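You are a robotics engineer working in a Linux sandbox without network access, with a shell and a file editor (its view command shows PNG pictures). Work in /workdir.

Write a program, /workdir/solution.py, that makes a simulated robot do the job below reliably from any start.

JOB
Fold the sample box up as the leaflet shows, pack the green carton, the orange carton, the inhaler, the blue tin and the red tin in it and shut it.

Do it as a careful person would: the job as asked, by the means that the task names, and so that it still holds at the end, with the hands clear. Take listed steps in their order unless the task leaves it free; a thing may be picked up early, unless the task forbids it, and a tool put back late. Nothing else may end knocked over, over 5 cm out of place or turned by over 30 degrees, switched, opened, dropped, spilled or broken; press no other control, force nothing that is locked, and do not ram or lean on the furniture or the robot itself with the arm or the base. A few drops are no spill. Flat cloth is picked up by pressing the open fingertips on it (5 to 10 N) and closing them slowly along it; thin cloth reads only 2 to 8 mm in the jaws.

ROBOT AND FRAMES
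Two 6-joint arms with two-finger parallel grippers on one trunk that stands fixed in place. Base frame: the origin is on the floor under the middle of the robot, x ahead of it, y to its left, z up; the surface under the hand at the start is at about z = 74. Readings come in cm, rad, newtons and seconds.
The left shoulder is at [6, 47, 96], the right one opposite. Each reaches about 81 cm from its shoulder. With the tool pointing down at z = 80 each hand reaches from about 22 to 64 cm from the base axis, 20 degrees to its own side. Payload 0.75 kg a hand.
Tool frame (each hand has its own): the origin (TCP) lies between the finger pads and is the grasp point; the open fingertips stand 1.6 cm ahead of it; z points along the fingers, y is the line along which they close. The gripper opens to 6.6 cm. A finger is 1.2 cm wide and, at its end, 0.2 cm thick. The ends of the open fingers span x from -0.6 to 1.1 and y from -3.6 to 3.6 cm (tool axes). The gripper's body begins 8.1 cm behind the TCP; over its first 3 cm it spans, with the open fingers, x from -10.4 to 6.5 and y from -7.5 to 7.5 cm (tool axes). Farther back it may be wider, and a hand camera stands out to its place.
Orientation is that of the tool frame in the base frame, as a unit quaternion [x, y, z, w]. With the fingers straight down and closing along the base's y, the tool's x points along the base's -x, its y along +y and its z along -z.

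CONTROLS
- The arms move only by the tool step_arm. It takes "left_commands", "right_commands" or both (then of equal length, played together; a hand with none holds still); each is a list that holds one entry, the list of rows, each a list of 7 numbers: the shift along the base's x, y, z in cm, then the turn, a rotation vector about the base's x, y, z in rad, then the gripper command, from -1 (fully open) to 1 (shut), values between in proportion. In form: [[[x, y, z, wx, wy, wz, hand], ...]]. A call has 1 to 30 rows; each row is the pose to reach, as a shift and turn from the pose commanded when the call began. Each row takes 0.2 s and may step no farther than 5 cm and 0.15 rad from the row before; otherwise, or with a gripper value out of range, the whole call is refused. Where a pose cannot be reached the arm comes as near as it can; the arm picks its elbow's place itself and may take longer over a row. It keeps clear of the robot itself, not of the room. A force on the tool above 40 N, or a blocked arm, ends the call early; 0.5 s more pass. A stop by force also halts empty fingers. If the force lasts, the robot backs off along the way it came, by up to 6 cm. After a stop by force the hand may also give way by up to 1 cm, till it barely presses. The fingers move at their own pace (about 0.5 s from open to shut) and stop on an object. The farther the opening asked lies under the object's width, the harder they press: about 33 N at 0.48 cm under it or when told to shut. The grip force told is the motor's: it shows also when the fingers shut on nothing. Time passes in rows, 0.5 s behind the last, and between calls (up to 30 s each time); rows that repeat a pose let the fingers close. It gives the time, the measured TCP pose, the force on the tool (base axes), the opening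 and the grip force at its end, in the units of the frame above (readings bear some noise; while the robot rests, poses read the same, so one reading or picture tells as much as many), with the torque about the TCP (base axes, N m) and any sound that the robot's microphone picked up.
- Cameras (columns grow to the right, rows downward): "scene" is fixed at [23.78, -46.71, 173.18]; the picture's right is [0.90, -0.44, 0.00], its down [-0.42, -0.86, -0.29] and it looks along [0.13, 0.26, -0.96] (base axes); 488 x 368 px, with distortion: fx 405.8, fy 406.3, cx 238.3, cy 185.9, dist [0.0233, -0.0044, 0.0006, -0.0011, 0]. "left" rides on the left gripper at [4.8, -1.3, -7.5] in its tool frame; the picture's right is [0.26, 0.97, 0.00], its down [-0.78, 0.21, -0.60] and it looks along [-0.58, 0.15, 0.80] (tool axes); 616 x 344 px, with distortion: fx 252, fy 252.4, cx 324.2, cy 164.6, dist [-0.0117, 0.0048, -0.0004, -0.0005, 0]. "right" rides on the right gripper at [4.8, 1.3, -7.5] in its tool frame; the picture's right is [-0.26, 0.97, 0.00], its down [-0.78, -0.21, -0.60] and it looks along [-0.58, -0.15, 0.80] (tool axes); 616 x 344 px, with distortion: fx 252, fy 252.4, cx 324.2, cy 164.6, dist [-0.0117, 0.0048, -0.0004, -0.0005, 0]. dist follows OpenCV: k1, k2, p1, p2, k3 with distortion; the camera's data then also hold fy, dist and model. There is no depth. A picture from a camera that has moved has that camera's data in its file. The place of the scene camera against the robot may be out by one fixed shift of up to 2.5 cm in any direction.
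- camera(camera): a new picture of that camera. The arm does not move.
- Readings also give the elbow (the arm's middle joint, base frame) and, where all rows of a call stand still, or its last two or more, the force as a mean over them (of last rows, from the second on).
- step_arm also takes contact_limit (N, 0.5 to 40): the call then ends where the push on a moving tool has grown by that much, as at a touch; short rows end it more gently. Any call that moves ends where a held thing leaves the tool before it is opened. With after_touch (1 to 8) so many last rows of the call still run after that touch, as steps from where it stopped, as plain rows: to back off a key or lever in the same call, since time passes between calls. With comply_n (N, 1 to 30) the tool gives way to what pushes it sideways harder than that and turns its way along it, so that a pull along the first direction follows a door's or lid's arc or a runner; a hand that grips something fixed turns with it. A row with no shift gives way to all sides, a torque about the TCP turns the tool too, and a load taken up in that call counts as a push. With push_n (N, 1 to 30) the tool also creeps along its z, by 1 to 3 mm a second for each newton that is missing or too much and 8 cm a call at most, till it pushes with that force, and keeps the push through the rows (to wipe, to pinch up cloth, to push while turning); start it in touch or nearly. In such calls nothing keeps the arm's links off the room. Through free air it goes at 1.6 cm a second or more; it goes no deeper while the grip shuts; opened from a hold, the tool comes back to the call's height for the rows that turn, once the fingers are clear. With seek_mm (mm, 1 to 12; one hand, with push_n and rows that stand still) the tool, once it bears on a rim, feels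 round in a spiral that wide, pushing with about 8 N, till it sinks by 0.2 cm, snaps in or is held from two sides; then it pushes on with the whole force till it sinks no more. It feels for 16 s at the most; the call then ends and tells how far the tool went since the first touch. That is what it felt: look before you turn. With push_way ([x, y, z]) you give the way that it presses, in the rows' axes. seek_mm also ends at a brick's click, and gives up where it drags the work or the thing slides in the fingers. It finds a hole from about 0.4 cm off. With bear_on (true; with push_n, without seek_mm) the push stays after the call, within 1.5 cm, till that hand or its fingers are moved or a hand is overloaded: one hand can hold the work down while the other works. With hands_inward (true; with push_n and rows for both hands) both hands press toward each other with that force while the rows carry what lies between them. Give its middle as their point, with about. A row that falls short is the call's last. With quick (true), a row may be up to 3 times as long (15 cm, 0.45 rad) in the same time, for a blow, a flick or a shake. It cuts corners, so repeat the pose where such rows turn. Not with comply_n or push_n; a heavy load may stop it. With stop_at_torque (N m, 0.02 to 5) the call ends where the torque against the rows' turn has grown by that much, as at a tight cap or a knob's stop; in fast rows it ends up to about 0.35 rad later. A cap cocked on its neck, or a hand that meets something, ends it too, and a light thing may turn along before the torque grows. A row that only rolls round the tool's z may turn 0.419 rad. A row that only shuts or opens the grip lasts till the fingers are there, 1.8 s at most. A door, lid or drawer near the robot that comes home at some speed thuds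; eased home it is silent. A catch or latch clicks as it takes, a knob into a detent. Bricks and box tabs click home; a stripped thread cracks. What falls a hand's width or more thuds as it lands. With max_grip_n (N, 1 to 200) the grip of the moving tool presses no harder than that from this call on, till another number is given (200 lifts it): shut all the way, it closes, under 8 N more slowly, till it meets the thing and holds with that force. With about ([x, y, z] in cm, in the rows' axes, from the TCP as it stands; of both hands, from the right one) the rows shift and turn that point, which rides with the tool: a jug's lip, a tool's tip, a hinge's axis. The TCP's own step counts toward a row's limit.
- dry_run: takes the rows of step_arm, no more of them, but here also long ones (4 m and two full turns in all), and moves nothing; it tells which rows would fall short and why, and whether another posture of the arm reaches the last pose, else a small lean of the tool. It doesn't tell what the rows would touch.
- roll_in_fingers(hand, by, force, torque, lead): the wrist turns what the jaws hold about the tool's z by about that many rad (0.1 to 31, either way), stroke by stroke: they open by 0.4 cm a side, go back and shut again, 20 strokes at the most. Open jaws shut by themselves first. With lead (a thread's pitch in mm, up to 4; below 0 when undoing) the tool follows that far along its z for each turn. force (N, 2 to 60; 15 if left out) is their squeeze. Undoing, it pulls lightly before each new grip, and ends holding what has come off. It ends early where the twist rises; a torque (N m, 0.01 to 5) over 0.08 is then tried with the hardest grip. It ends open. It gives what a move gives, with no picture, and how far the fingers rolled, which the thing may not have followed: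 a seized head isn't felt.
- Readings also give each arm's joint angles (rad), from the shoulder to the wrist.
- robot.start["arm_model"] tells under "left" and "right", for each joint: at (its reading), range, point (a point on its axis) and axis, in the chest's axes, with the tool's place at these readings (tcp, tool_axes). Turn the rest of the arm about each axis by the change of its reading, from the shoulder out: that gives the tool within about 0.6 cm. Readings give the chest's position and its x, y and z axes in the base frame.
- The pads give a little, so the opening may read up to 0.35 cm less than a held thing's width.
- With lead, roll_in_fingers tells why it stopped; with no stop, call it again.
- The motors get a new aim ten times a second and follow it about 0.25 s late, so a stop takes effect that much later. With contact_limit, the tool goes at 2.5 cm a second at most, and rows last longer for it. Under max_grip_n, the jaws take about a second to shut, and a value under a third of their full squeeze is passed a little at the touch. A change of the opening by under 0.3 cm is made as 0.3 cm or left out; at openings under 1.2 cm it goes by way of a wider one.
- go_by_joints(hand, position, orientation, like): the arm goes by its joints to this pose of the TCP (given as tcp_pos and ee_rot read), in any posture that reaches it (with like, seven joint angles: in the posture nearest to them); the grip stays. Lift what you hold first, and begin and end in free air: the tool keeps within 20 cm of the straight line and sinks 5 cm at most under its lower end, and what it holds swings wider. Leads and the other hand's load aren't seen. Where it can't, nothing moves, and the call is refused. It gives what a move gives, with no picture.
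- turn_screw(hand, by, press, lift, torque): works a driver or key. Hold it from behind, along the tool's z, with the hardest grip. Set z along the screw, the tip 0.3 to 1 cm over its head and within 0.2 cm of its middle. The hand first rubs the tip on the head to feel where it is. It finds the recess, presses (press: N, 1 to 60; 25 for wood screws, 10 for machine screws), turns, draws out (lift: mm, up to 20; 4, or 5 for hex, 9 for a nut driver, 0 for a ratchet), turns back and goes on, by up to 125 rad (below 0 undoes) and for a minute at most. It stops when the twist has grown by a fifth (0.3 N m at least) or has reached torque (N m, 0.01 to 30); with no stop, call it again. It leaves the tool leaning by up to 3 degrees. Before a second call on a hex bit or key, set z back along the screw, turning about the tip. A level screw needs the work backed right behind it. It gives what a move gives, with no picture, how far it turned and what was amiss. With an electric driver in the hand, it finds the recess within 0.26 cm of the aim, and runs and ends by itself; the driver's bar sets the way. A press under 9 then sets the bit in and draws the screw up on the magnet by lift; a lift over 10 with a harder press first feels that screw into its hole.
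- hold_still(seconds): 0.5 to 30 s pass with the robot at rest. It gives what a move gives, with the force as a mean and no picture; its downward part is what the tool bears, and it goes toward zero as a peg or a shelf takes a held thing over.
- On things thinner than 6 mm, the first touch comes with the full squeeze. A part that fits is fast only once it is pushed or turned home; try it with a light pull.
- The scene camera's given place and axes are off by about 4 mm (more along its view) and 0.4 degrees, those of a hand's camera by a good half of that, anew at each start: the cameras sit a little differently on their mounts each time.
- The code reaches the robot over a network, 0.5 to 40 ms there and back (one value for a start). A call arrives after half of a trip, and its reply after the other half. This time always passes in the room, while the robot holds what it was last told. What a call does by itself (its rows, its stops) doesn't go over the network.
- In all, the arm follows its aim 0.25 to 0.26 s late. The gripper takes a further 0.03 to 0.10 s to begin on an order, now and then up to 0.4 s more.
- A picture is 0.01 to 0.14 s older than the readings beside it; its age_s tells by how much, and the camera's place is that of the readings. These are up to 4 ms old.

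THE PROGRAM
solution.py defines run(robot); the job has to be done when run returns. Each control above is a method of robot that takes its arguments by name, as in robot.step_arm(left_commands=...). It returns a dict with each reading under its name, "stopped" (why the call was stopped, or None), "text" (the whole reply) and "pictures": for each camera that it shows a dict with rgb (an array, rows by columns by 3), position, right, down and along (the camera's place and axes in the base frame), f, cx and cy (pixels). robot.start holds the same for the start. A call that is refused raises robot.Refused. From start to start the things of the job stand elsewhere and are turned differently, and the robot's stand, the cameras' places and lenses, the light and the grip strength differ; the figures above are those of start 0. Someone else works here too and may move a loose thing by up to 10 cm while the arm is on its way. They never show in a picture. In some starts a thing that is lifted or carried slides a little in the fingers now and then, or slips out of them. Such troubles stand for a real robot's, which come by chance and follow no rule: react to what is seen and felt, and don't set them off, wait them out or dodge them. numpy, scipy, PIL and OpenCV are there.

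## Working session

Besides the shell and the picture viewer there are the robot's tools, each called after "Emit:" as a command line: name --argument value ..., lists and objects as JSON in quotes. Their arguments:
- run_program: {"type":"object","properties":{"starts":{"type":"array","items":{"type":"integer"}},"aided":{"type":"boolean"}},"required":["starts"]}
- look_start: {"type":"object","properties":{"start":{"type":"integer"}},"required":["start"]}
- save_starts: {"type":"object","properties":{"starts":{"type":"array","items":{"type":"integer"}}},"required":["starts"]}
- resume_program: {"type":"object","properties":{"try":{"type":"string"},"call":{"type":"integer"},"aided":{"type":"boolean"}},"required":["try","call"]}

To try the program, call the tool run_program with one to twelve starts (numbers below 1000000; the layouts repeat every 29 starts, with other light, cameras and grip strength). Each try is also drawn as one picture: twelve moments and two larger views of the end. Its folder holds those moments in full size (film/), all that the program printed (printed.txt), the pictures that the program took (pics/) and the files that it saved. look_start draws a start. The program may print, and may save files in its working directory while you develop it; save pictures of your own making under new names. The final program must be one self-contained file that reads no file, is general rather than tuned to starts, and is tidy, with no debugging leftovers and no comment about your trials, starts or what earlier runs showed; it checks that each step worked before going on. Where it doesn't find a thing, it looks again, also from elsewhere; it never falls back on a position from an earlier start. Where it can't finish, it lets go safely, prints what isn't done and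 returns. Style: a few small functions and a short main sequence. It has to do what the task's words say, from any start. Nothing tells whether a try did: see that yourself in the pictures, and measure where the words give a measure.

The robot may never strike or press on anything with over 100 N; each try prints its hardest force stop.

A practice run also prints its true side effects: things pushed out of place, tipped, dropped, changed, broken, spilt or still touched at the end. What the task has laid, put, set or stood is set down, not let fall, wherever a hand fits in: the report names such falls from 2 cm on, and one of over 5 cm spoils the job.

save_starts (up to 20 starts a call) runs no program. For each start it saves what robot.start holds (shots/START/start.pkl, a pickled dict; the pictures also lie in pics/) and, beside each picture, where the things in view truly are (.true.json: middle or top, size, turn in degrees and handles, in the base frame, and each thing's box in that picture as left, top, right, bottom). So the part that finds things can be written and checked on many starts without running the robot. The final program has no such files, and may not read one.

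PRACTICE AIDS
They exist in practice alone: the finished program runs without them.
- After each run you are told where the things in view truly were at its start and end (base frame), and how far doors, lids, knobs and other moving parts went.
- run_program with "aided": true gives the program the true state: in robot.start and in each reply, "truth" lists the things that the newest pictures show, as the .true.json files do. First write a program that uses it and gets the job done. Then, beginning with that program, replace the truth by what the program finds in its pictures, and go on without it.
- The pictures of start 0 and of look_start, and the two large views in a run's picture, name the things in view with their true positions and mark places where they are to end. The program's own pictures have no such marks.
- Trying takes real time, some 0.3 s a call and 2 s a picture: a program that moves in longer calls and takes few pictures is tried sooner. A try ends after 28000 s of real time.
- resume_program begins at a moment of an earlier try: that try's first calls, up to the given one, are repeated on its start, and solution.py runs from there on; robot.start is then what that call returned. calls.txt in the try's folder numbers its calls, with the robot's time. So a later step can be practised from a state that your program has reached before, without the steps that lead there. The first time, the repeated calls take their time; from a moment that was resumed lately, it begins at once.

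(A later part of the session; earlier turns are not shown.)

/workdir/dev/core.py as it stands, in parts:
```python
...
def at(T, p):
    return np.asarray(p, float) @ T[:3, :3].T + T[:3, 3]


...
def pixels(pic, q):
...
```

```bash
cd /workdir; cat $(ls -d runs/* | tail -1)/printed.txt | cut -c1-130 | head -52
```

```text
   2  r tip [-8.49 -9.66 16.29] err [-0.29 -0.21  0.36] rot [ 0.85  0.84 -1.06] w 6.59 gf 0.1 F [0.27 0.24 1.4 ] | box [36.2, -8.1
look 3 right  met 301/325 box [36.3 -7.9] 15.3 |  || TRUE box [36.2, -8.1, 74.1] 15 tilt 0 | 
   4  r tip [-9.6  -6.75 11.1 ] err [-0.18  0.17 -0.09] rot [-0.25  1.09  1.92] w 6.59 gf 0.1 F [2.52 0.86 2.5 ] | box [36.2, -8.1
look 5 right  met 205/235 box [36.3 -7.7] 15.0 |  || TRUE box [36.2, -8.1, 74.1] 15 tilt 0 | 
   6  r tip [-9.83  3.54 14.58] err [-0.11  0.57  0.04] rot [ 0.89 -0.37  0.37] w 6.59 gf 0.1 F [-5.51 -7.01 -0.8 ] | box [36.2, -
look 7 right  met 228/248 box [36.4 -7.6] 14.5 |  || TRUE box [36.2, -8.1, 74.1] 15 tilt 0 | 
   8  r tip [-3.43 -2.52 11.82] err [ 0.12 -0.64 -0.09] rot [-0.02  0.36 -1.26] w 6.59 gf 0.0 F [-8.74 -3.42  0.7 ] | box [36.2, -
look 9 right  met 182/190 box [36.4 -7.6] 14.5 |  || TRUE box [36.2, -8.1, 74.1] 15 tilt 0 | 
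   10  r tip [-6.54 -6.57 10.04] err [-0.01 -0.    0.15] rot [0.27 0.31 0.07] w 6.59 gf 0.0 F [ 8.4  3.3 -4. ] | box [36.2, -8.1, 
look 11 right  met 178/195 box [36.4 -7.6] 14.5 |  || TRUE box [36.2, -8.1, 74.1] 15 tilt 0 | 
   12  r tip [-3.07  8.6  12.49] err [-0.47  0.77 -0.11] rot [ 0.49 -1.66  1.66] w 6.59 gf 0.0 F [ -7.85 -13.15  -0.5 ] | box [36.
look 13 right  met 251/265 box [36.3 -7.7] 14.6 |  || TRUE box [36.2, -8.1, 74.1] 15 tilt 0 | 
   14  r tip [-1.4  -7.93  9.85] err [ 0.05 -0.15  0.22] rot [ 0.8   1.89 -0.25] w 6.59 gf 0.0 F [1.27 0.91 2.7 ] | box [36.2, -8.
look 15 right  met 201/217 box [36.3 -7.7] 14.7 |  || TRUE box [36.2, -8.1, 74.1] 15 tilt 0 | 
   16  r tip [-5.74  0.17 17.1 ] err [ 0.09  0.49 -0.13] rot [ 0.34 -1.08 -0.35] w 6.59 gf 0.1 F [-5.74 -4.18 -2.2 ] | box [36.2, 
look 17 right  met 301/323 box [36.4 -7.7] 14.7 |  || TRUE box [36.2, -8.1, 74.1] 15 tilt 0 | 
   19  l tip [ 2.35 17.85 10.68] err [-0.22 -0.09 -0.28] rot [-0.69  0.92 -0.17] w 6.59 gf 0.2 F [-3.02  7.41  1.1 ] | box [36.2, 
look 20 left  met 329/374 box [36.4 -7.7] 14.6 |  || TRUE box [36.2, -8.1, 74.1] 15 tilt 0 | 
   21  l tip [ 1.32 18.67 12.63] err [ 0.67  0.17 -0.17] rot [ 0.72 -0.08  1.37] w 6.59 gf 0.0 F [-2.53  1.38  2.  ] | box [36.2, 
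look 22 left  met 307/345 box [36.4 -7.8] 14.6 |  || TRUE box [36.2, -8.1, 74.1] 15 tilt 0 | 
   23  l tip [-1.02  6.51  9.14] err [-0.75 -0.06 -0.29] rot [ 0.32 -0.92 -0.77] w 6.59 gf 0.0 F [-3.36  8.93  1.7 ] | box [36.2, 
look 24 left  met 175/180 box [36.4 -7.7] 14.6 |  || TRUE box [36.2, -8.1, 74.1] 15 tilt 0 | 
   25  l tip [-0.67  2.39 16.63] err [ 0.6   0.29 -0.13] rot [1.56 0.03 0.08] w 6.59 gf 0.0 F [-1.26  5.49  0.4 ] | box [36.2, -8.
look 26 left  met 192/205 box [36.5 -7.8] 14.6 |  || TRUE box [36.2, -8.1, 74.1] 15 tilt 0 | 
   27  l tip [-8.16  6.94 11.86] err [-0.68  0.23 -0.13] rot [ 0.17  0.11 -1.98] w 6.59 gf 0.0 F [-0.54 -2.86  1.7 ] | box [36.2, 
look 28 left  met 175/193 box [36.5 -7.8] 14.6 |  || TRUE box [36.2, -8.1, 74.1] 15 tilt 0 | 
   29  l tip [-2.83 11.84 12.06] err [0.97 0.27 0.18] rot [-0.42 -0.69  2.11] w 6.59 gf 0.1 F [ 3.58 -8.47 -3.5 ] | box [36.2, -8.
look 30 left  met 218/239 box [36.5 -7.8] 14.6 |  || TRUE box [36.2, -8.1, 74.1] 15 tilt 0 | 
look 32 scene  met 421/464 box [36.5 -7.8] 14.6 |  || TRUE box [36.2, -8.1, 74.1] 15 tilt 0 | 
[-0.02 -0.   -0.    0.04 -0.01 -0.02  0.    0.    0.    0.17 -0.19 -0.77 -0.    0.   -0.   -0.02  0.   -0.   -0.    0.    0.    0.
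  0.74 -1.06]
CK cal 32
[[  0.26   0.97  -0.    32.02]
 [  0.69  -0.18  -0.71 -12.81]
 [ -0.68   0.18  -0.71  86.19]
 [  0.     0.     0.     1.  ]] [ 1.05  0.78  1.22  0.74  0.55 -1.3 ]
   35  r tip [ -8.92 -16.3    6.51] err [-0.04  0.15  0.11] rot [ 0.31 -1.02  0.89] w 6.59 gf 0.1 F [-4.09 -1.83  1.9 ] | box [36.
   39  r tip [ -8.74 -16.17   6.4 ] err [0.15 0.28 0.  ] rot [ 0.22 -0.51  0.22] w 6.59 gf 0.0 F [-5.   -2.52  2.3 ] | box [36.2, 
look 40 left  || TRUE box [36.2, -8.1, 74.1] 15 tilt 0 | 
   41  r tip [ -8.93 -16.16   6.32] err [ 0.03  0.29 -0.08] rot [0.1  1.6  1.16] w 6.59 gf 0.1 F [-5.13 -1.46 -0.9 ] | box [36.2, 
   44  r tip [ -8.86 -16.46   6.44] err [ 0.04 -0.01  0.04] rot [ 0.09 -0.08 -0.08] w 6.59 gf 0.1 F [ 6.08  1.93 -1.5 ] | box [36.
look 45 left  || TRUE box [36.2, -8.1, 74.1] 15 tilt 0 | 
   46  r tip [ -8.9  -16.44   6.4 ] err [-0.    0.01  0.  ] rot [ 0.1  -0.33 -0.26] w 0.0 gf 26.2 F [ 3.99  1.44 -3.2 ] | box [36.
   46  r tip [ -8.9  -16.44   6.4 ] err [-0.    0.01  0.  ] rot [ 0.1  -0.33 -0.26] w 0.0 gf 26.2 F [ 3.99  1.44 -3.2 ] | box [36.
look 47 left  || TRUE box [36.2, -8.1, 74.1] 15 tilt 0 | 
   48  r tip [ -8.99 -16.46   6.4 ] err [-0.1  -0.01  0.  ] rot [ 0.27 -0.55  0.12] w 0.0 gf 26.1 F [ 5.97  2.69 -2.1 ] | box [36.
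   48  r tip [ -8.99 -16.46   6.4 ] err [-0.1  -0.01  0.  ] rot [ 0.27 -0.55  0.12] w 0.0 gf 26.1 F [ 5.97  2.69 -2.1 ] | box [36.
look 49 left  || TRUE box [36.2, -8.1, 74.1] 15 tilt 0 | 
   50  r tip [ -8.85 -16.54   6.33] err [ 0.02 -0.08 -0.07] rot [-0.13 -1.25 -0.04] w 0.0 gf 25.5 F [ 7.54  4.76 -2.1 ] | box [36.
   52  r tip [ -8.94 -16.43   6.39] err [-0.03  0.03 -0.01] rot [-0.31  0.12  0.46] w 0.0 gf 26.2 F [-6.84 -2.87  0.4 ] | box [36.
look 53 left  || TRUE box [36.2, -8.1, 74.1] 15 tilt 0 | 
   59  r tip [ 0.05 -0.08  1.41] err [ 0.05 -0.09  0.11] rot [ 0.37 -0.31  0.2 ] w 0.0 gf 25.8 F [ 8.41  6.91 -4.4 ] | box [36.2, 
```

```bash
cd /workdir; ls; ls dev runs; cat dev/core.py
```

```text
dev
m.png
pics
runs
s0.png
shots
solution.py
start0
stats.py
stats2.py
stats3.py
dev:
D.pkl
D2.pkl
__pycache__
arm0.py
core.py
devkit.py
kin.py
rect.py
t1.py
t2.py
t3.py
t4.py
t5.py
t6.py
top.py
track.py

runs:
003_start4
004_start30
005_start30
006_start29
007_start10
007_start3
007_start32
008_start3
009_start10
010_start10
import cv2
import numpy as np
from numpy.linalg import inv, norm
from scipy.spatial.transform import Rotation

X, Y, Z = np.eye(3)
DEG = np.pi / 180
TABLE = 74.0


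# ---------------------------------------------------------------- geometry

def rot(v):
    return cv2.Rodrigues(np.asarray(v, float))[0]


def rotvec(R):
    return Rotation.from_matrix(R).as_rotvec()


def pose(R=np.eye(3), p=(0, 0, 0)):
    T = np.eye(4)
    T[:3, :3], T[:3, 3] = R, p
    return T


def twist(d):
    return pose(rot(d[:3]), d[3:])


def at(T, p):
    return np.asarray(p, float) @ T[:3, :3].T + T[:3, 3]


def turn(axis, angle, point):
    """The motion that turns about a line."""
    R, point = rot(np.asarray(axis) * angle), np.asarray(point, float)
    return pose(R, point - R @ point)


def shift(*p):
    return pose(p=p)


def unit(v):
    return np.asarray(v, float) / norm(v)


# ---------------------------------------------------------------- arm kinematics (sign: right 1, left -1)

LIMITS = np.array([[-3.05, 3.05], [-1.81, 1.22], [0.035, 3.1], [-3.05, 3.05], [-1.83, 2.19], [-3.05, 3.05]])
LINKS = ((0, 0, 0), (6, 0, 30), (0, 0, 30), (0, 0, 0), (0, 0, 0), (0, 0, 19.97))
MOUNT = {'right': twist([-0.448, -0.582, 1.759, 4.8, 1.3, -7.5]), 'left': twist([-0.544, -0.418, 1.264, 4.8, -1.3, -7.5])}
SIGN = {'right': 1, 'left': -1}


def chain(sign, q):
    """The frames behind each joint; the last is the tool's."""
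    T, frames = shift(6, -47 * sign, 96), []
    for axis, angle, link in zip((Z * sign, Y, Y, Z * sign, Y, Z * sign), q, LINKS):
        R = rot(axis * angle)
        T = T @ pose(R, R @ link)
        frames.append(T)
    return frames


def fk(sign, q):
    return chain(sign, q)[-1]


def ik(sign, T):
    """Joint angles, elbow up. Beyond its reach the arm is taken as stretched."""
    w = T[:3, 3] - LINKS[5][2] * T[:3, 2] - (6, -47 * sign, 96)
    upper, bend = np.hypot(6, 30), np.arctan2(6, 30)
    elbow = np.arccos(np.clip((w @ w - upper ** 2 - 900) / (60 * upper), -1, 1))
    lift = np.arctan2(np.hypot(w[0], w[1]), w[2]) - np.arctan2(30 * np.sin(elbow), upper + 30 * np.cos(elbow))
    waist = np.arctan2(w[1], w[0])
    M = (rot(Z * waist) @ rot(Y * (lift + elbow))).T @ T[:3, :3]
    roll, pitch, spin = np.arctan2(M[1, 2], M[0, 2]), np.arccos(np.clip(M[2, 2], -1, 1)), np.arctan2(M[2, 1], -M[2, 0])
    return np.array([waist * sign, lift - bend, elbow + bend, roll * sign, pitch, spin * sign])


# ---------------------------------------------------------------- the box: u across, v toward the front wall, z up

CARD = 0.3


def _panels():
    """name: (parent, point on the crease, crease axis, outline of the flat blank)"""
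    def both(*pts):
        return list(pts) + [(-u, v) for u, v in pts[::-1]]
    P = {'base': (None, (0, 0), X, both((9.15, -7.16), (9.15, 7.16))),
         'front': ('base', (0, 7.16), X, both((9.3, 7.16), (9.3, 12.06))),
         'top': ('front', (0, 12.06), X, both((8.86, 12.06), (8.86, 12.74))),
         'inner': ('top', (0, 12.74), X, both((8.86, 12.74), (8.57, 17.43))),
         'back': ('base', (0, -7.16), -X, both((9.15, -12.04), (9.15, -7.16))),
         'lid': ('back', (0, -12.04), -X, both((8.68, -25.36), (8.68, -12.04))),
         'flap': ('lid', (0, -25.36), -X, both((7.0, -29.35), (8.17, -25.36)))}
    for s, n in ((1, 'far '), (-1, 'near ')):
        def one(*pts):
            return [(s * u, v) for u, v in pts][::s]
        P[n + 'side'] = ('base', (s * 9.15, 0), -s * Y, one((9.15, -6.83), (14.02, -6.83), (14.02, 6.83), (9.15, 6.83)))
        P[n + 'front ear'] = (n + 'side', (0, 6.83), X,
                              one((9.45, 6.83), (13.83, 6.83), (13.83, 10.8), (12.83, 12.79), (9.45, 12.79)))
        P[n + 'back ear'] = (n + 'side', (0, -6.83), -X,
                             one((9.45, -12.49), (12.83, -12.49), (13.83, -10.5), (13.83, -6.83), (9.45, -6.83)))
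        P[n + 'wing'] = ('lid', (s * 8.68, 0), -s * Y, one((8.68, -24.65), (12.74, -23.07), (12.74, -17.2), (11.69, -15.15),
                                                          (10.42, -13.51), (9.6, -13.0), (8.68, -12.75)))
        P[n + 'tab'] = ('inner', (0, 17.43), X, one((3.35, 17.41), (6.75, 17.41), (6.65, 17.73), (3.45, 17.73)))
    return P


PANELS = _panels()
NAMES = list(PANELS)
OUTLINE, STEP, LINE = range(3)


def panel_frames(angles):
    """For each panel, the motion from the flat blank (its mid-plane at z = 0) into the box frame."""
    F = []
    for (parent, point, axis, _), angle in zip(PANELS.values(), angles):
        F.append(F[NAMES.index(parent)] @ turn(axis, angle, (*point, 0)) if parent else shift(0, 0, CARD / 2))
    return np.array(F)


class Edges:
    """Points along the card's edges, creases and slots, and the faces that hide them."""

    def __init__(self):
        self.faces, rows = [], []
        self.moved_by = np.zeros((len(NAMES), len(NAMES)))
        for k, (name, (parent, point, axis, outline)) in enumerate(PANELS.items()):
            if parent:
                self.moved_by[k] = self.moved_by[NAMES.index(parent)]
                self.moved_by[k, k] = 1
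            A = np.c_[np.array(outline), np.zeros(len(outline))]
            D = np.roll(A, -1, 0) - A
            N = np.cross(D / norm(D, axis=1)[:, None], Z)
            self.faces.append((np.r_[N, [Z, -Z]], np.r_[(N * A).sum(1), CARD / 2, CARD / 2]))
            for a, d, n in zip(A, D, N):
                crease = parent not in (None, 'front', 'top', 'inner') and abs(n @ axis) + abs((a - (*point, 0)) @ n) < 0.01
                count = max(1, int(norm(d) / 0.6))
                rows += [[k, *(a + d * (i + 0.5) / count + Z * up * CARD / 2), *unit(d), *n, up, crease and up > 0]
                         for i in range(count) for up in (1, -1)]
        rows += [[0, s * u, 6.45, 0.05, *X, *Y, 1, 2] for s in (1, -1) for u in np.linspace(3.8, 6.3, 5)]
        rows = np.array(rows)
        self.panel, self.point, self.along, self.out = rows[:, 0].astype(int), rows[:, 1:4], rows[:, 4:7], rows[:, 7:10]
        self.up, self.crease, self.slot = rows[:, 10], rows[:, 11] == 1, rows[:, 11] == 2

    def cast(self, F, eye, rays):
        depth = np.full(len(rays), np.inf)
        for T, (N, offset) in zip(F, self.faces):
            N = N @ T[:3, :3].T
            slope = rays @ N.T + 1e-12
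            t = (offset - N @ (eye - T[:3, 3])) / slope
            enter, leave = np.where(slope < 0, t, 0).max(1), np.where(slope > 0, t, np.inf).min(1)
            depth = np.where(enter < leave, np.minimum(depth, enter), depth)
        return depth

    def visible(self, pic, C, angles):
        """The edges that a camera at C (box frame) sees: pixels, normals, kinds, widths and Jacobians."""
        F = panel_frames(angles)
        R = F[self.panel, :3, :3]
        P, along, out = (np.einsum('nij,nj->ni', R, v) for v in (self.point, self.along, self.out))
        P += F[self.panel, :3, 3]
        eye, face = C[:3, 3], R[:, :, 2] * self.up[:, None]
        view = P - eye
        a, b, dist = (face * view).sum(1), (out * view).sum(1), norm(view, axis=1)
        line = (self.crease & (np.abs(angles[self.panel]) < 0.15) | self.slot) & (a < 0)
        q = view @ C[:3, :3]
        px = pixels(pic, q)
        i = np.flatnonzero((line | (a * b < 0) & ~self.slot) & (q[:, 2] > 2) & inside(pic, px, 4))
        i = i[self.cast(F, eye, view[i] / dist[i, None]) > dist[i] - np.where(self.slot[i], 0.35, 0.05)]
        side = np.cross(along[i], view[i])
        slant = norm(side, axis=1)
        side *= (np.sign(((out + face)[i] * side).sum(1)) / slant)[:, None]
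        tangent, across, outward = (pixels(pic, q[i] + 0.05 * v @ C[:3, :3]) - px[i] for v in (along[i], out[i], side))
        n = tangent[:, ::-1] * (-1, 1)
        n *= (np.sign((n * outward).sum(1)) / norm(n, axis=1))[:, None]
        behind = np.array([self.cast(F, eye, view[i] / dist[i, None] + side * off)
                           for off in (1 / pic['f'], 3 / pic['f'] + 0.4 / dist[i, None])])
        step = (behind > dist[i] + 0.8).all(0) & np.isfinite(behind[0])
        kind = np.select([line[i], np.isinf(behind).all(0), step], [LINE, OUTLINE, STEP], -1)
        width = np.where(kind == LINE, np.maximum(1, np.abs((across * n).sum(1)) * 2.9), 1)
        keep = (kind >= 0) & (slant > 0.25 * dist[i])
        i, n = i[keep], n[keep]
        g = pic['f'] / q[i, 2:] * np.c_[n, -(n * q[i, :2]).sum(1) / q[i, 2]]
        axes = np.array([T[:3, :3] @ p[2] for T, p in zip(F, PANELS.values())])
        points = np.array([at(T, (*p[1], 0)) for T, p in zip(F, PANELS.values())])
        by_angle = np.einsum('nkj,nj->nk', np.cross(axes, P[i, None] - points), g @ C[:3, :3].T) * self.moved_by[self.panel[i]]
        return px[i], n, kind[keep], width[keep], np.c_[np.cross(g, q[i]), -g], by_angle, self.panel[i]


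EDGES = Edges()


# ---------------------------------------------------------------- pictures

def pixels(pic, q):
    x, y = q[..., 0] / q[..., 2], q[..., 1] / q[..., 2]
    k1, k2, p1, p2 = pic.get('dist', np.zeros(4))[:4]
    r = np.minimum(x * x + y * y, 4)
    d = 1 + k1 * r + k2 * r * r
    return np.stack([pic['f'] * (x * d + 2 * p1 * x * y + p2 * (r + 2 * x * x)) + pic['cx'],
                     pic.get('fy', pic['f']) * (y * d + p1 * (r + 2 * y * y) + 2 * p2 * x * y) + pic['cy']], -1)


def inside(pic, px, margin):
    return ((px > margin) & (px < np.array(pic['rgb'].shape[1::-1]) - 1 - margin)).all(-1)


def given_pose(pic):
    u, _, v = np.linalg.svd(np.array([pic['right'], pic['down'], pic['along']]).T)
    return pose(u @ v, pic['position'])


def channels(pic):
    """Brownness, brightness and a mask of the robot's dark parts."""
    im = cv2.GaussianBlur(pic['rgb'].astype(np.float32), (0, 0), 0.8) + 6
    brown, top = np.log(im[..., 0] / im[..., 2]), im.max(2)
    dark = ((top < 85) & (brown < 0.3) | (top < 40)).astype(np.uint8)
    dark = cv2.dilate(cv2.morphologyEx(dark, cv2.MORPH_OPEN, np.ones((5, 5))), np.ones((7, 7)))
    return np.dstack([brown, np.log(im.mean(2)), dark]).astype(np.float32)


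def match(img, px, n, kind, width, reach):
    """Search along each normal. Gives the offset, whether an edge was found, and whether the place is in view."""
    s = np.arange(-reach - 4, reach + 4.01, 0.5)
    profile = 0
    for o in (-1.5, 0, 1.5):
        m = (px[:, None] + (n[:, None] * s[:, None] + n[:, None, ::-1] * (-o, o)) * width[:, None, None]).astype(np.float32)
        profile = profile + cv2.remap(img, m[..., 0], m[..., 1], cv2.INTER_LINEAR, borderValue=(0, 0, 9)) / 3

    def tap(channel, *offsets):
        return np.array([profile[:, 8 + k:len(s) - 8 + k, channel] for k in offsets])
    flanks = tap(1, -7, 7)
    e = np.choose(kind[:, None], [(tap(0, -3, -2) - tap(0, 2, 3)).mean(0) / 0.1, np.abs(tap(1, -2) - tap(1, 2))[0] / 0.06,
                                  ((flanks.min(0) + flanks.mean(0)) / 2 - tap(1, 0)[0]) / 0.035])
    hidden, s = tap(2, -3, 0, 3).sum(0) > 0.01, s[8:-8]
    peak = (e >= np.roll(e, 1, 1)) & (e > np.roll(e, -1, 1)) & (e > 1) & ~hidden
    score = peak * np.minimum(e, 3) * np.exp(-0.85 * (s / reach) ** 2)
    j, r = score[:, 1:-1].argmax(1) + 1, np.arange(len(px))
    a, b, c = e[r, j - 1], e[r, j], e[r, j + 1]
    seen = ~hidden[:, len(s) // 2]
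    return (s[j] + 0.25 * np.clip((a - c) / np.minimum(a - 2 * b + c, -1e-6), -1, 1)) * width, (score[r, j] > 0) & seen, seen


# ---------------------------------------------------------------- what is known: calibration, box pose, crease angles

class Belief:
    """A Kalman filter over joint offsets, camera mounts, the box's pose and its crease angles."""
    JOINTS = {'right': slice(0, 6), 'left': slice(12, 18)}
    CAMERA = {'right': slice(6, 12), 'left': slice(18, 24), 'scene': slice(24, 30)}
    BOX, ANGLES = slice(30, 36), slice(36, 36 + len(NAMES))

    def __init__(self):
        arm = np.r_[np.array([1, 0.6, 0.6, 2, 1.5, 2.5]) * DEG, [0.3 * DEG] * 3, [0.3] * 3]
        sd = np.r_[arm, arm, [0.5 * DEG] * 3, [1.5] * 3, np.full(6 + len(NAMES), 1e-4)]
        self.x, self.P = np.zeros(len(sd)), np.diag(sd ** 2)

    def reset(self, index, value, sd):
        self.P[index, :] = self.P[:, index] = 0
        self.x[index], self.P[index, index] = value, sd ** 2

    def place(self, x, y, yaw, sd, sd_yaw):
        for k, (value, s) in enumerate(((0, 1e-4), (0, 1e-4), (yaw, sd_yaw), (x, sd), (y, sd), (TABLE, 1e-3))):
            self.reset(self.BOX.start + k, value, s)

    def nudged(self, sd, sd_yaw):
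        """The box may have slid on the table."""
        k = self.BOX.start + np.arange(2, 5)
        self.P[k, k] += np.array([sd_yaw * DEG, sd, sd]) ** 2

    def expect(self, name, degrees, sd):
        self.reset(self.ANGLES.start + NAMES.index(name), degrees * DEG, sd * DEG)

    def angle(self, name):
        return self.x[self.ANGLES][NAMES.index(name)] / DEG

    def doubt(self, name):
        return np.sqrt(np.diag(self.P)[self.ANGLES][NAMES.index(name)]) / DEG

    def box(self, x=None):
        b = (self.x if x is None else x)[self.BOX]
        return pose(rot(Z * b[2]) @ rot((b[0], b[1], 0)), b[3:])

    def panel(self, name):
        return panel_frames(self.x[self.ANGLES])[NAMES.index(name)]

    def camera(self, name, pic, x=None):
        """Where the camera that took this picture truly was."""
        x = self.x if x is None else x
        C = given_pose(pic)
        if name in SIGN:
            read = C @ inv(MOUNT[name])
            q = ik(SIGN[name], read)
            C = fk(SIGN[name], q + x[self.JOINTS[name]]) @ inv(fk(SIGN[name], q)) @ C
        return C @ twist(x[self.CAMERA[name]])

    def fit(self, name, pic, reaches):
        """Fit the box to a picture. Gives the new state, its covariance, and how well the edges were met."""
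        img, size = channels(pic), len(self.x)
        play = np.repeat([0.08 * DEG, 0.04] if name in SIGN else [0.01 * DEG, 0.01], 3)
        W = np.diag(np.r_[np.zeros(size), play ** -2.])
        W[:size, :size] = inv(self.P)
        x0 = np.r_[self.x, np.zeros(6)]

        def view(x):
            return inv(self.box(x)) @ self.camera(name, pic, x) @ twist(x[size:])
        x, back = x0.copy(), inv(view(x0))
        A = np.zeros((6, len(x)))
        for k in np.r_[self.JOINTS.get(name, []), self.CAMERA[name], self.BOX, size:size + 6].astype(int):
            D = back @ view(x0 + 1e-5 * (np.arange(len(x)) == k))
            A[:, k] = np.array([D[2, 1], D[0, 2], D[1, 0], *D[:3, 3]]) / 1e-5
        for reach in reaches:
            px, n, kind, width, by_camera, by_angle, panel = EDGES.visible(pic, view(x), x[self.ANGLES])
            if len(px) < 5:
                return None
            offset, found, seen = match(img, px, n, kind, width, reach)
            J = by_camera @ A
            J[:, self.ANGLES] = by_angle
            dx = np.zeros(len(x))
            for k in range(5):
                sd = max(0.7, reach / (2 + k)) * np.sqrt(width)
                w = (found & ((kind == OUTLINE) | (reach <= 10))) / (1 + ((offset - J @ dx) / sd) ** 2) ** 2 / (4 * sd ** 2)
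                H = J.T @ (J * w[:, None]) + W
                dx = np.linalg.solve(H, J.T @ (w * offset) - W @ (x - x0))
            x += dx
        met = found & (np.abs(offset - J @ dx) < 1.5 * np.sqrt(width))
        return dict(x=x[:size], P=inv(H)[:size, :size], px=px, kind=kind, met=met, seen=seen, panel=panel)

    def update(self, name, pic, reaches=(14, 10, 7, 4, 3, 3)):
        f = self.fit(name, pic, reaches)
        if f:
            self.x, self.P = f['x'], (f['P'] + f['P'].T) / 2
        return f


# ---------------------------------------------------------------- moving

OPEN = 6.6
FRICTION = np.array([0.5, 0.65, 0.6, 0.5, 0.55, 0.4]) * DEG


class Arm:
    """Moves the true tool along poses, leading each joint by what its friction holds back."""

    def __init__(self, robot, belief, side):
        self.robot, self.belief, self.side, self.sign = robot, belief, side, SIGN[side]
        self.reading, self.width = robot.start, robot.start[side + '_gripper_width']
        self.anchor()

    def anchor(self):
        """Go on from where the arm is read to be."""
        self.aim = self.read()
        self.wanted, self.drag, self.bias = ik(self.sign, self.aim), np.zeros(6), np.zeros(6)

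    @property
    def goal(self):
        return fk(self.sign, self.wanted + self.offsets())

    def read(self):
        return pose(Rotation.from_quat(self.reading[self.side + '_ee_rot']).as_matrix(), self.reading[self.side + '_tcp_pos'])

    def offsets(self):
        return self.belief.x[Belief.JOINTS[self.side]]

    def pose(self):
        return fk(self.sign, ik(self.sign, self.read()) + self.offsets())

    def opening(self):
        return self.reading[self.side + '_gripper_width']

    def move(self, *stops, speed=12, free=False, rest=0, **options):
        """Go through the stops: poses, openings, or (pose, opening). Gives False if the robot stopped short."""
        rows, A, w0, drag = [], self.goal, self.width, self.drag
        q0 = ik(self.sign, A)
        for stop in stops:
            B, w1 = stop if isinstance(stop, tuple) else (A, stop) if np.isscalar(stop) else (stop, w0)
            d, r = B[:3, 3] - A[:3, 3], rotvec(B[:3, :3] @ A[:3, :3].T)
            count = int(np.ceil(max(norm(d) / (0.2 * speed), norm(r) / min(0.1, 0.02 * speed), 1)))
            for f in np.arange(1, count + 1) / count:
                T = pose(rot(r * f) @ A[:3, :3], A[:3, 3] + d * f)
                q = ik(self.sign, T)
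                drag, q0 = np.clip(drag + (q - q0) / (0.25 * DEG), -1, 1), q
                rows.append((fk(self.sign, q - self.offsets() + FRICTION * drag + self.bias), w0 + (w1 - w0) * f, q - self.offsets(), drag))
            A, w0 = B, w1
        rows += rows[-1:] * rest
        for i in range(0, len(rows), 30):
            part = rows[i:i + 30]
            commands = [[*(T[:3, 3] - self.aim[:3, 3]), *rotvec(T[:3, :3] @ self.aim[:3, :3].T),
                         float(np.clip(1 - 2 * w / OPEN, -1, 1))] for T, w, _, _ in part]
            self.reading = self.robot.step_arm(**{self.side + '_commands': [commands]}, **options)
            self.aim, self.width, self.wanted, self.drag = part[-1]
            if self.reading['stopped'] or norm(self.pose()[:3, 3] - self.goal[:3, 3]) > 4:
                self.anchor()
                return False
        if free:
            self.bias = self.bias + 0.7 * (ik(self.sign, self.goal) - ik(self.sign, self.pose()))
        return True

    def settle(self, tolerance=0.1):
        """In free air: correct till the tool is where it is meant to be."""
        for _ in range(4):
            if norm(self.pose()[:3, 3] - self.goal[:3, 3]) < tolerance:
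                break
            self.drag = np.clip(self.drag + (ik(self.sign, self.goal) - ik(self.sign, self.pose())) / (0.5 * DEG), -1, 1)
            self.move(self.goal, free=True)
```

```bash
cd /workdir; cat dev/devkit.py; cat solution.py
```

```text
import pickle, os, time
from core import *
np.set_printoptions(precision=2,suppress=True,linewidth=170)
TRUE={'front':'front wall','top':'wall top','inner':'inner wall','back':'back wall','lid':'lid','flap':'lid flap'}
for a,b in (('far','left'),('near','right')):
    TRUE.update({a+' side':b+' side',a+' front ear':b+' front ear',a+' back ear':b+' back ear',a+' wing':b+' lid wing'})
SHORT={n:''.join(w[0] for w in n.split()).upper() if ' ' in n else n for n in TRUE}
class Proxy:
    def __init__(s,robot,n=0): s._r=robot; s.n=n; s.start=robot.start; s.Refused=robot.Refused; s.last=robot.start; s.log=[]; s.pics=[]
    def __getattr__(s,name):
        f=getattr(s._r,name)
        def call(**kw):
            r=f(**kw); s.n+=1; s.last=r
            if name=='camera': s.pics.append((s.n,kw['camera'],r['pictures'][kw['camera']],r.get('truth')))
            else:
                s.log.append((s.n,name,kw,{k:v for k,v in r.items() if k!='pictures'}))
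                ex=[l for l in r['text'].split('\n') if not l.startswith(('left','right','chest','t:'))]
                if r.get('stopped') or ex: print('  !',s.n,r.get('stopped'),ex)
            return r
        return call
def truth(robot):
    T={t['name'].replace('sample box ',''):t for t in robot.last.get('truth') or []}
    b=T.get('sample box'); s=''
    if b: s='box %s %s tilt %s | '%(b['centre'],round((b['yaw']+360)%360-180),b['tilt'])
    return s+' '.join('%s=%d'%(SHORT[n],round(T[m]['now'])) for n,m in TRUE.items() if m in T and abs(T[m]['now'])>0.6)
def believed(b):
    x=b.x[b.BOX]
    return 'box [%.1f %.1f] %.1f | '%(x[3],x[4],x[2]/DEG)+' '.join('%s=%d~%d'%(SHORT[n],round(b.angle(n)),b.doubt(n)) for n in TRUE if abs(b.angle(n))>0.6)
def draw(pic,f,sc=1,label=''):
    im=cv2.resize(np.ascontiguousarray(pic['rgb'][:,:,::-1]),None,fx=sc,fy=sc,interpolation=cv2.INTER_CUBIC)
    if f:
        for p,t,ok,s in zip(f['px'],f['kind'],f['met'],f['seen']):
            if s: cv2.circle(im,tuple(((p+0.5)*sc-0.5).round().astype(int)),1,((0,255,0),(255,255,0),(0,255,255))[t] if ok else (0,0,255),-1)
    cv2.putText(im,label,(4,16),0,0.55,(255,0,255),2)
    return im
def grid(ims,n):
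    ims=list(ims); h=max(i.shape[0] for i in ims); w=max(i.shape[1] for i in ims)
    ims=[cv2.copyMakeBorder(i,0,h-i.shape[0],0,w-i.shape[1],0) for i in ims]
    while len(ims)%n: ims.append(ims[0]*0)
    return np.vstack([np.hstack(ims[i:i+n]) for i in range(0,len(ims),n)])
class Dev:
    def __init__(s,robot,ck=None):
        s.robot=Proxy(robot); s.b=Belief(); s.ims=[]
        s.R=Arm(s.robot,s.b,'right'); s.L=Arm(s.robot,s.b,'left')
        if ck:
            d=pickle.load(open('/workdir/runs/'+ck,'rb')); s.robot.n=d['n']; s.b.x,s.b.P=d['x'],d['P']
            s.R.__dict__.update(d['R']); s.L.__dict__.update(d['L'])
    def ck(s,name):
        f=lambda a:{k:v for k,v in a.__dict__.items() if k not in('robot','belief')}
        pickle.dump(dict(n=s.robot.n,x=s.b.x,P=s.b.P,R=f(s.R),L=f(s.L)),open(name+'.pkl','wb')); print('CK',name,s.robot.n)
    def look(s,name,label='',fit=True,**kw):
        pic=s.robot.camera(camera=name)['pictures'][name]
        f=s.b.update(name,pic,**kw) if fit else None
        s.ims.append(draw(pic,f,label='%d %s'%(s.robot.n,label)))
        print('look',s.robot.n,name,label,*(('met %d/%d'%(f['met'].sum(),f['seen'].sum()),believed(s.b)) if f else ()),'|| TRUE',truth(s.robot))
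    def state(s,a,label=''):
        Bi=inv(s.b.box()); T=a.pose()
        print('  ',s.robot.n,label,a.side[0],'tip',at(Bi@T,(0,0,1.6)),'err',Bi[:3,:3]@(T[:3,3]-a.goal[:3,3]),'rot',Bi[:3,:3]@rotvec(T[:3,:3]@a.goal[:3,:3].T)/DEG,'w',a.opening(),'gf',a.reading[a.side+'_grip_force'],'F',Bi[:3,:3]@a.reading[a.side+'_wrist_force'],'|',truth(s.robot))
    def end(s,n=3):
        if s.ims: cv2.imwrite('views.png',grid(s.ims,n))
        pickle.dump((s.robot.log,s.robot.pics),open('log.pkl','wb'))
DOWN=np.diag([-1.,1,-1])
def reach_ok(a,T,m=0.08):
    q=ik(a.sign,T)
    return q[2]>0.45 and np.all(q>LIMITS[:,0]+m) and np.all(q<LIMITS[:,1]-m) and abs(q[3])<1.8 and q[4]>0.3
def calibrate(d,NR=8,NL=6):
    rng=np.random.default_rng(1); R,L=d.R,d.L
    box=[t for t in d.robot.start['truth'] if t['name']=='sample box'][0]; c=np.array(box['centre'])
    d.b.place(c[0],c[1],((box['yaw']+360)%360-180)*DEG,0.3,DEG)
    L.move(pose(DOWN,(32,32,105)),free=True)
    for a,N in ((R,NR),(L,NL)):
        n=0
        for it in range(20000):
            if n>=N: break
            tilt=rng.uniform(-0.6,0.6,2) if a is R else rng.uniform(-0.9,0.9,2)
            Rm=rot([*tilt,0])@rot(Z*rng.uniform(-1.7,1.7))@DOWN
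            look=Rm@np.array([-0.42,-0.15*a.sign,0.9])
            if look[2]>-0.7: continue
            cam=c+[*rng.uniform(-6,6,2),0]+(Y*5 if a is L else 0)-look*rng.uniform(22,28)
            p=cam-Rm@np.array([4.8,1.3*a.sign,-7.5]); T=pose(Rm,p); wr=p-20*Rm[:,2]
            if p[2]<82 or p[0]<26 or p[0]>42 or wr[0]>45 or wr[0]<22 or not reach_ok(a,T): continue
            w=rotvec(Rm@a.goal[:3,:3].T)
            if n and not 0.6<norm(w)<1.4: continue
            if not all(reach_ok(a,pose(rot(w*f)@a.goal[:3,:3],a.goal[:3,3]*(1-f)+p*f)) for f in (0.25,0.5,0.75)): continue
            a.move(T,free=True); d.state(a); d.look(a.side,reaches=(22,22,14,14,8,4,3,3)); n+=1
        a.move(pose(DOWN,(32,-35*a.sign,98)),free=True)
    d.look('scene',reaches=(16,12,8,4,3,3)); print(d.b.x[:30]); d.ims=[]
import sys; sys.path.insert(0,'/workdir/dev')
from devkit import *
def run(robot):
    d=Dev(robot); calibrate(d); d.ck('cal'); R,L=d.R,d.L
    # the left camera looks at the right hand
    look=unit([0,-1,-0.15]); right=unit(np.cross(look,Z)); C=pose(np.array([right,np.cross(look,right),look]).T,(32,-4,88))
    best=None
    for spin in np.arange(0,360,10)*DEG:
        T=C@pose(rot(Z*spin))@inv(MOUNT['left'])
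        if reach_ok(L,T) and (best is None or T[2,2]<best[2,2]): best=T
    print(best,ik(-1,best))
    L.move(pose(DOWN,(32,10,95)),best,free=True)
    for yaw,w in ((0,6.6),(90,6.6),(90,0),(45,0),(0,0)):
        R.move((pose(rot(Z*yaw*DEG)@DOWN,(32,-26,82)),w),free=True,rest=2); d.state(R); R.settle(); d.state(R)
        d.look('left',fit=False); pickle.dump((d.robot.pics[-1][2],d.b.camera('left',d.robot.pics[-1][2]),R.pose(),R.opening()),open(f'finger{yaw}_{w}.pkl','wb'))
    L.move(pose(DOWN,(32,25,98)),free=True)
    B=d.b.box(); T=B@pose(DOWN,(0,0,1.6+0.3))
    R.move(shift(0,0,1)@T,free=True); R.settle(); d.state(R)
    for z in (0.5,0.25,0,-0.25,-0.5,-0.75,-1,-1.5,-1,-0.5,0,0.5,1):
        R.move(shift(0,0,z)@T,speed=4); d.state(R,str(z))
    d.end()
```

View /workdir/runs/010_start10/views.png

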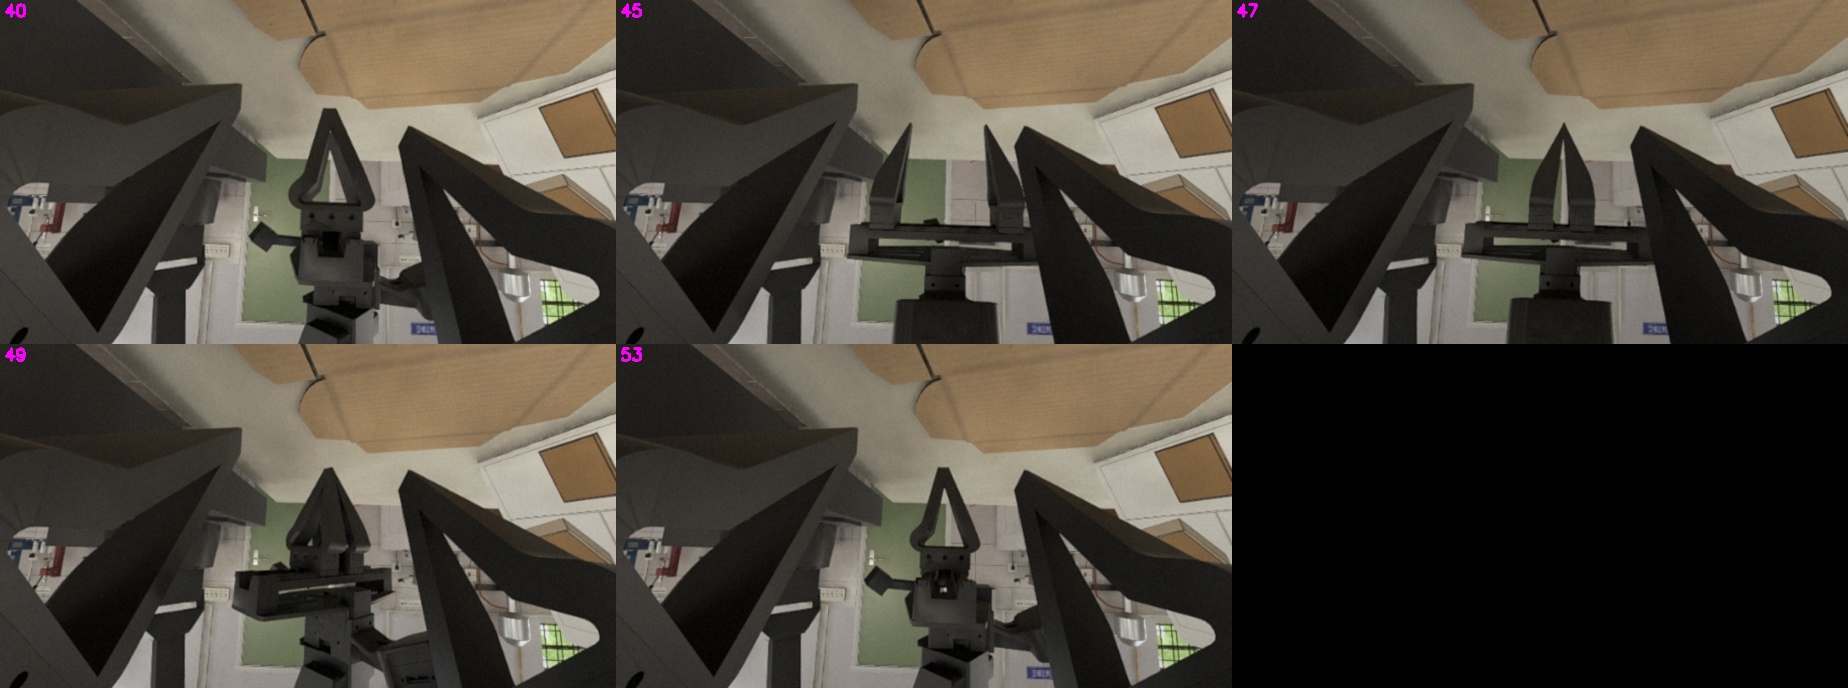

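View /workdir/start0/pics/000_scene.png

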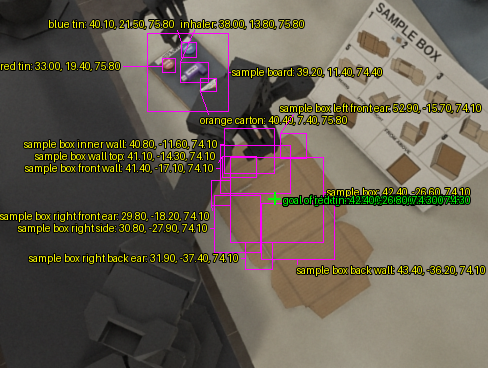

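```bash
cd /workdir/dev; cat > t7.py <<'E'
from devkit import *
ims=[]
for f,plane,off in (('finger0_0','x',0.6),('finger90_0','y',0),('finger90_6.6','y',0)):
    pic,C,T,w=pickle.load(open(f'../runs/010_start10/{f}.pkl','rb'))
    s=36; a=np.arange(-9,9,1/s); z=np.arange(-16,3,1/s)
    A,Zz=np.meshgrid(a,z)
    ey=at(inv(T),C[:3,3]); print(f,w,ey)
    P=np.stack([A,0*A+off*np.sign(ey[1]),Zz],-1) if plane=='x' else np.stack([0*A,A,Zz],-1)
    px=pixels(pic,at(inv(C)@T,P)).astype(np.float32)
    im=cv2.remap(np.ascontiguousarray(pic['rgb'][:,:,::-1]),px[...,0],px[...,1],cv2.INTER_CUBIC)
    im=(255*(im/255.)**0.6).astype(np.uint8)
    for k in range(-9,10):
        cv2.line(im,((k+9)*s,0),((k+9)*s,im.shape[0]),(0,0,255) if k==0 else (200,200,0),1) if k%2==0 else None
        cv2.putText(im,str(k),((k+9)*s,12),0,0.4,(255,0,255),1)
    for k in range(-16,4):
        cv2.line(im,(0,(k+16)*s),(im.shape[1],(k+16)*s),(0,0,255) if k==0 else (200,200,0),1) if k%2==0 else None
        cv2.putText(im,str(k),(0,(k+16)*s),0,0.4,(255,0,255),1)
    ims.append(im)
cv2.imwrite('../m.png',np.hstack(ims))
E
python t7.py
```

```text
finger0_0 0.0 [-0.06 21.78 -5.47]
finger90_0 0.0 [-21.86   0.22  -5.29]
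finger90_6.6 6.59 [-21.88   0.24  -5.29]
```

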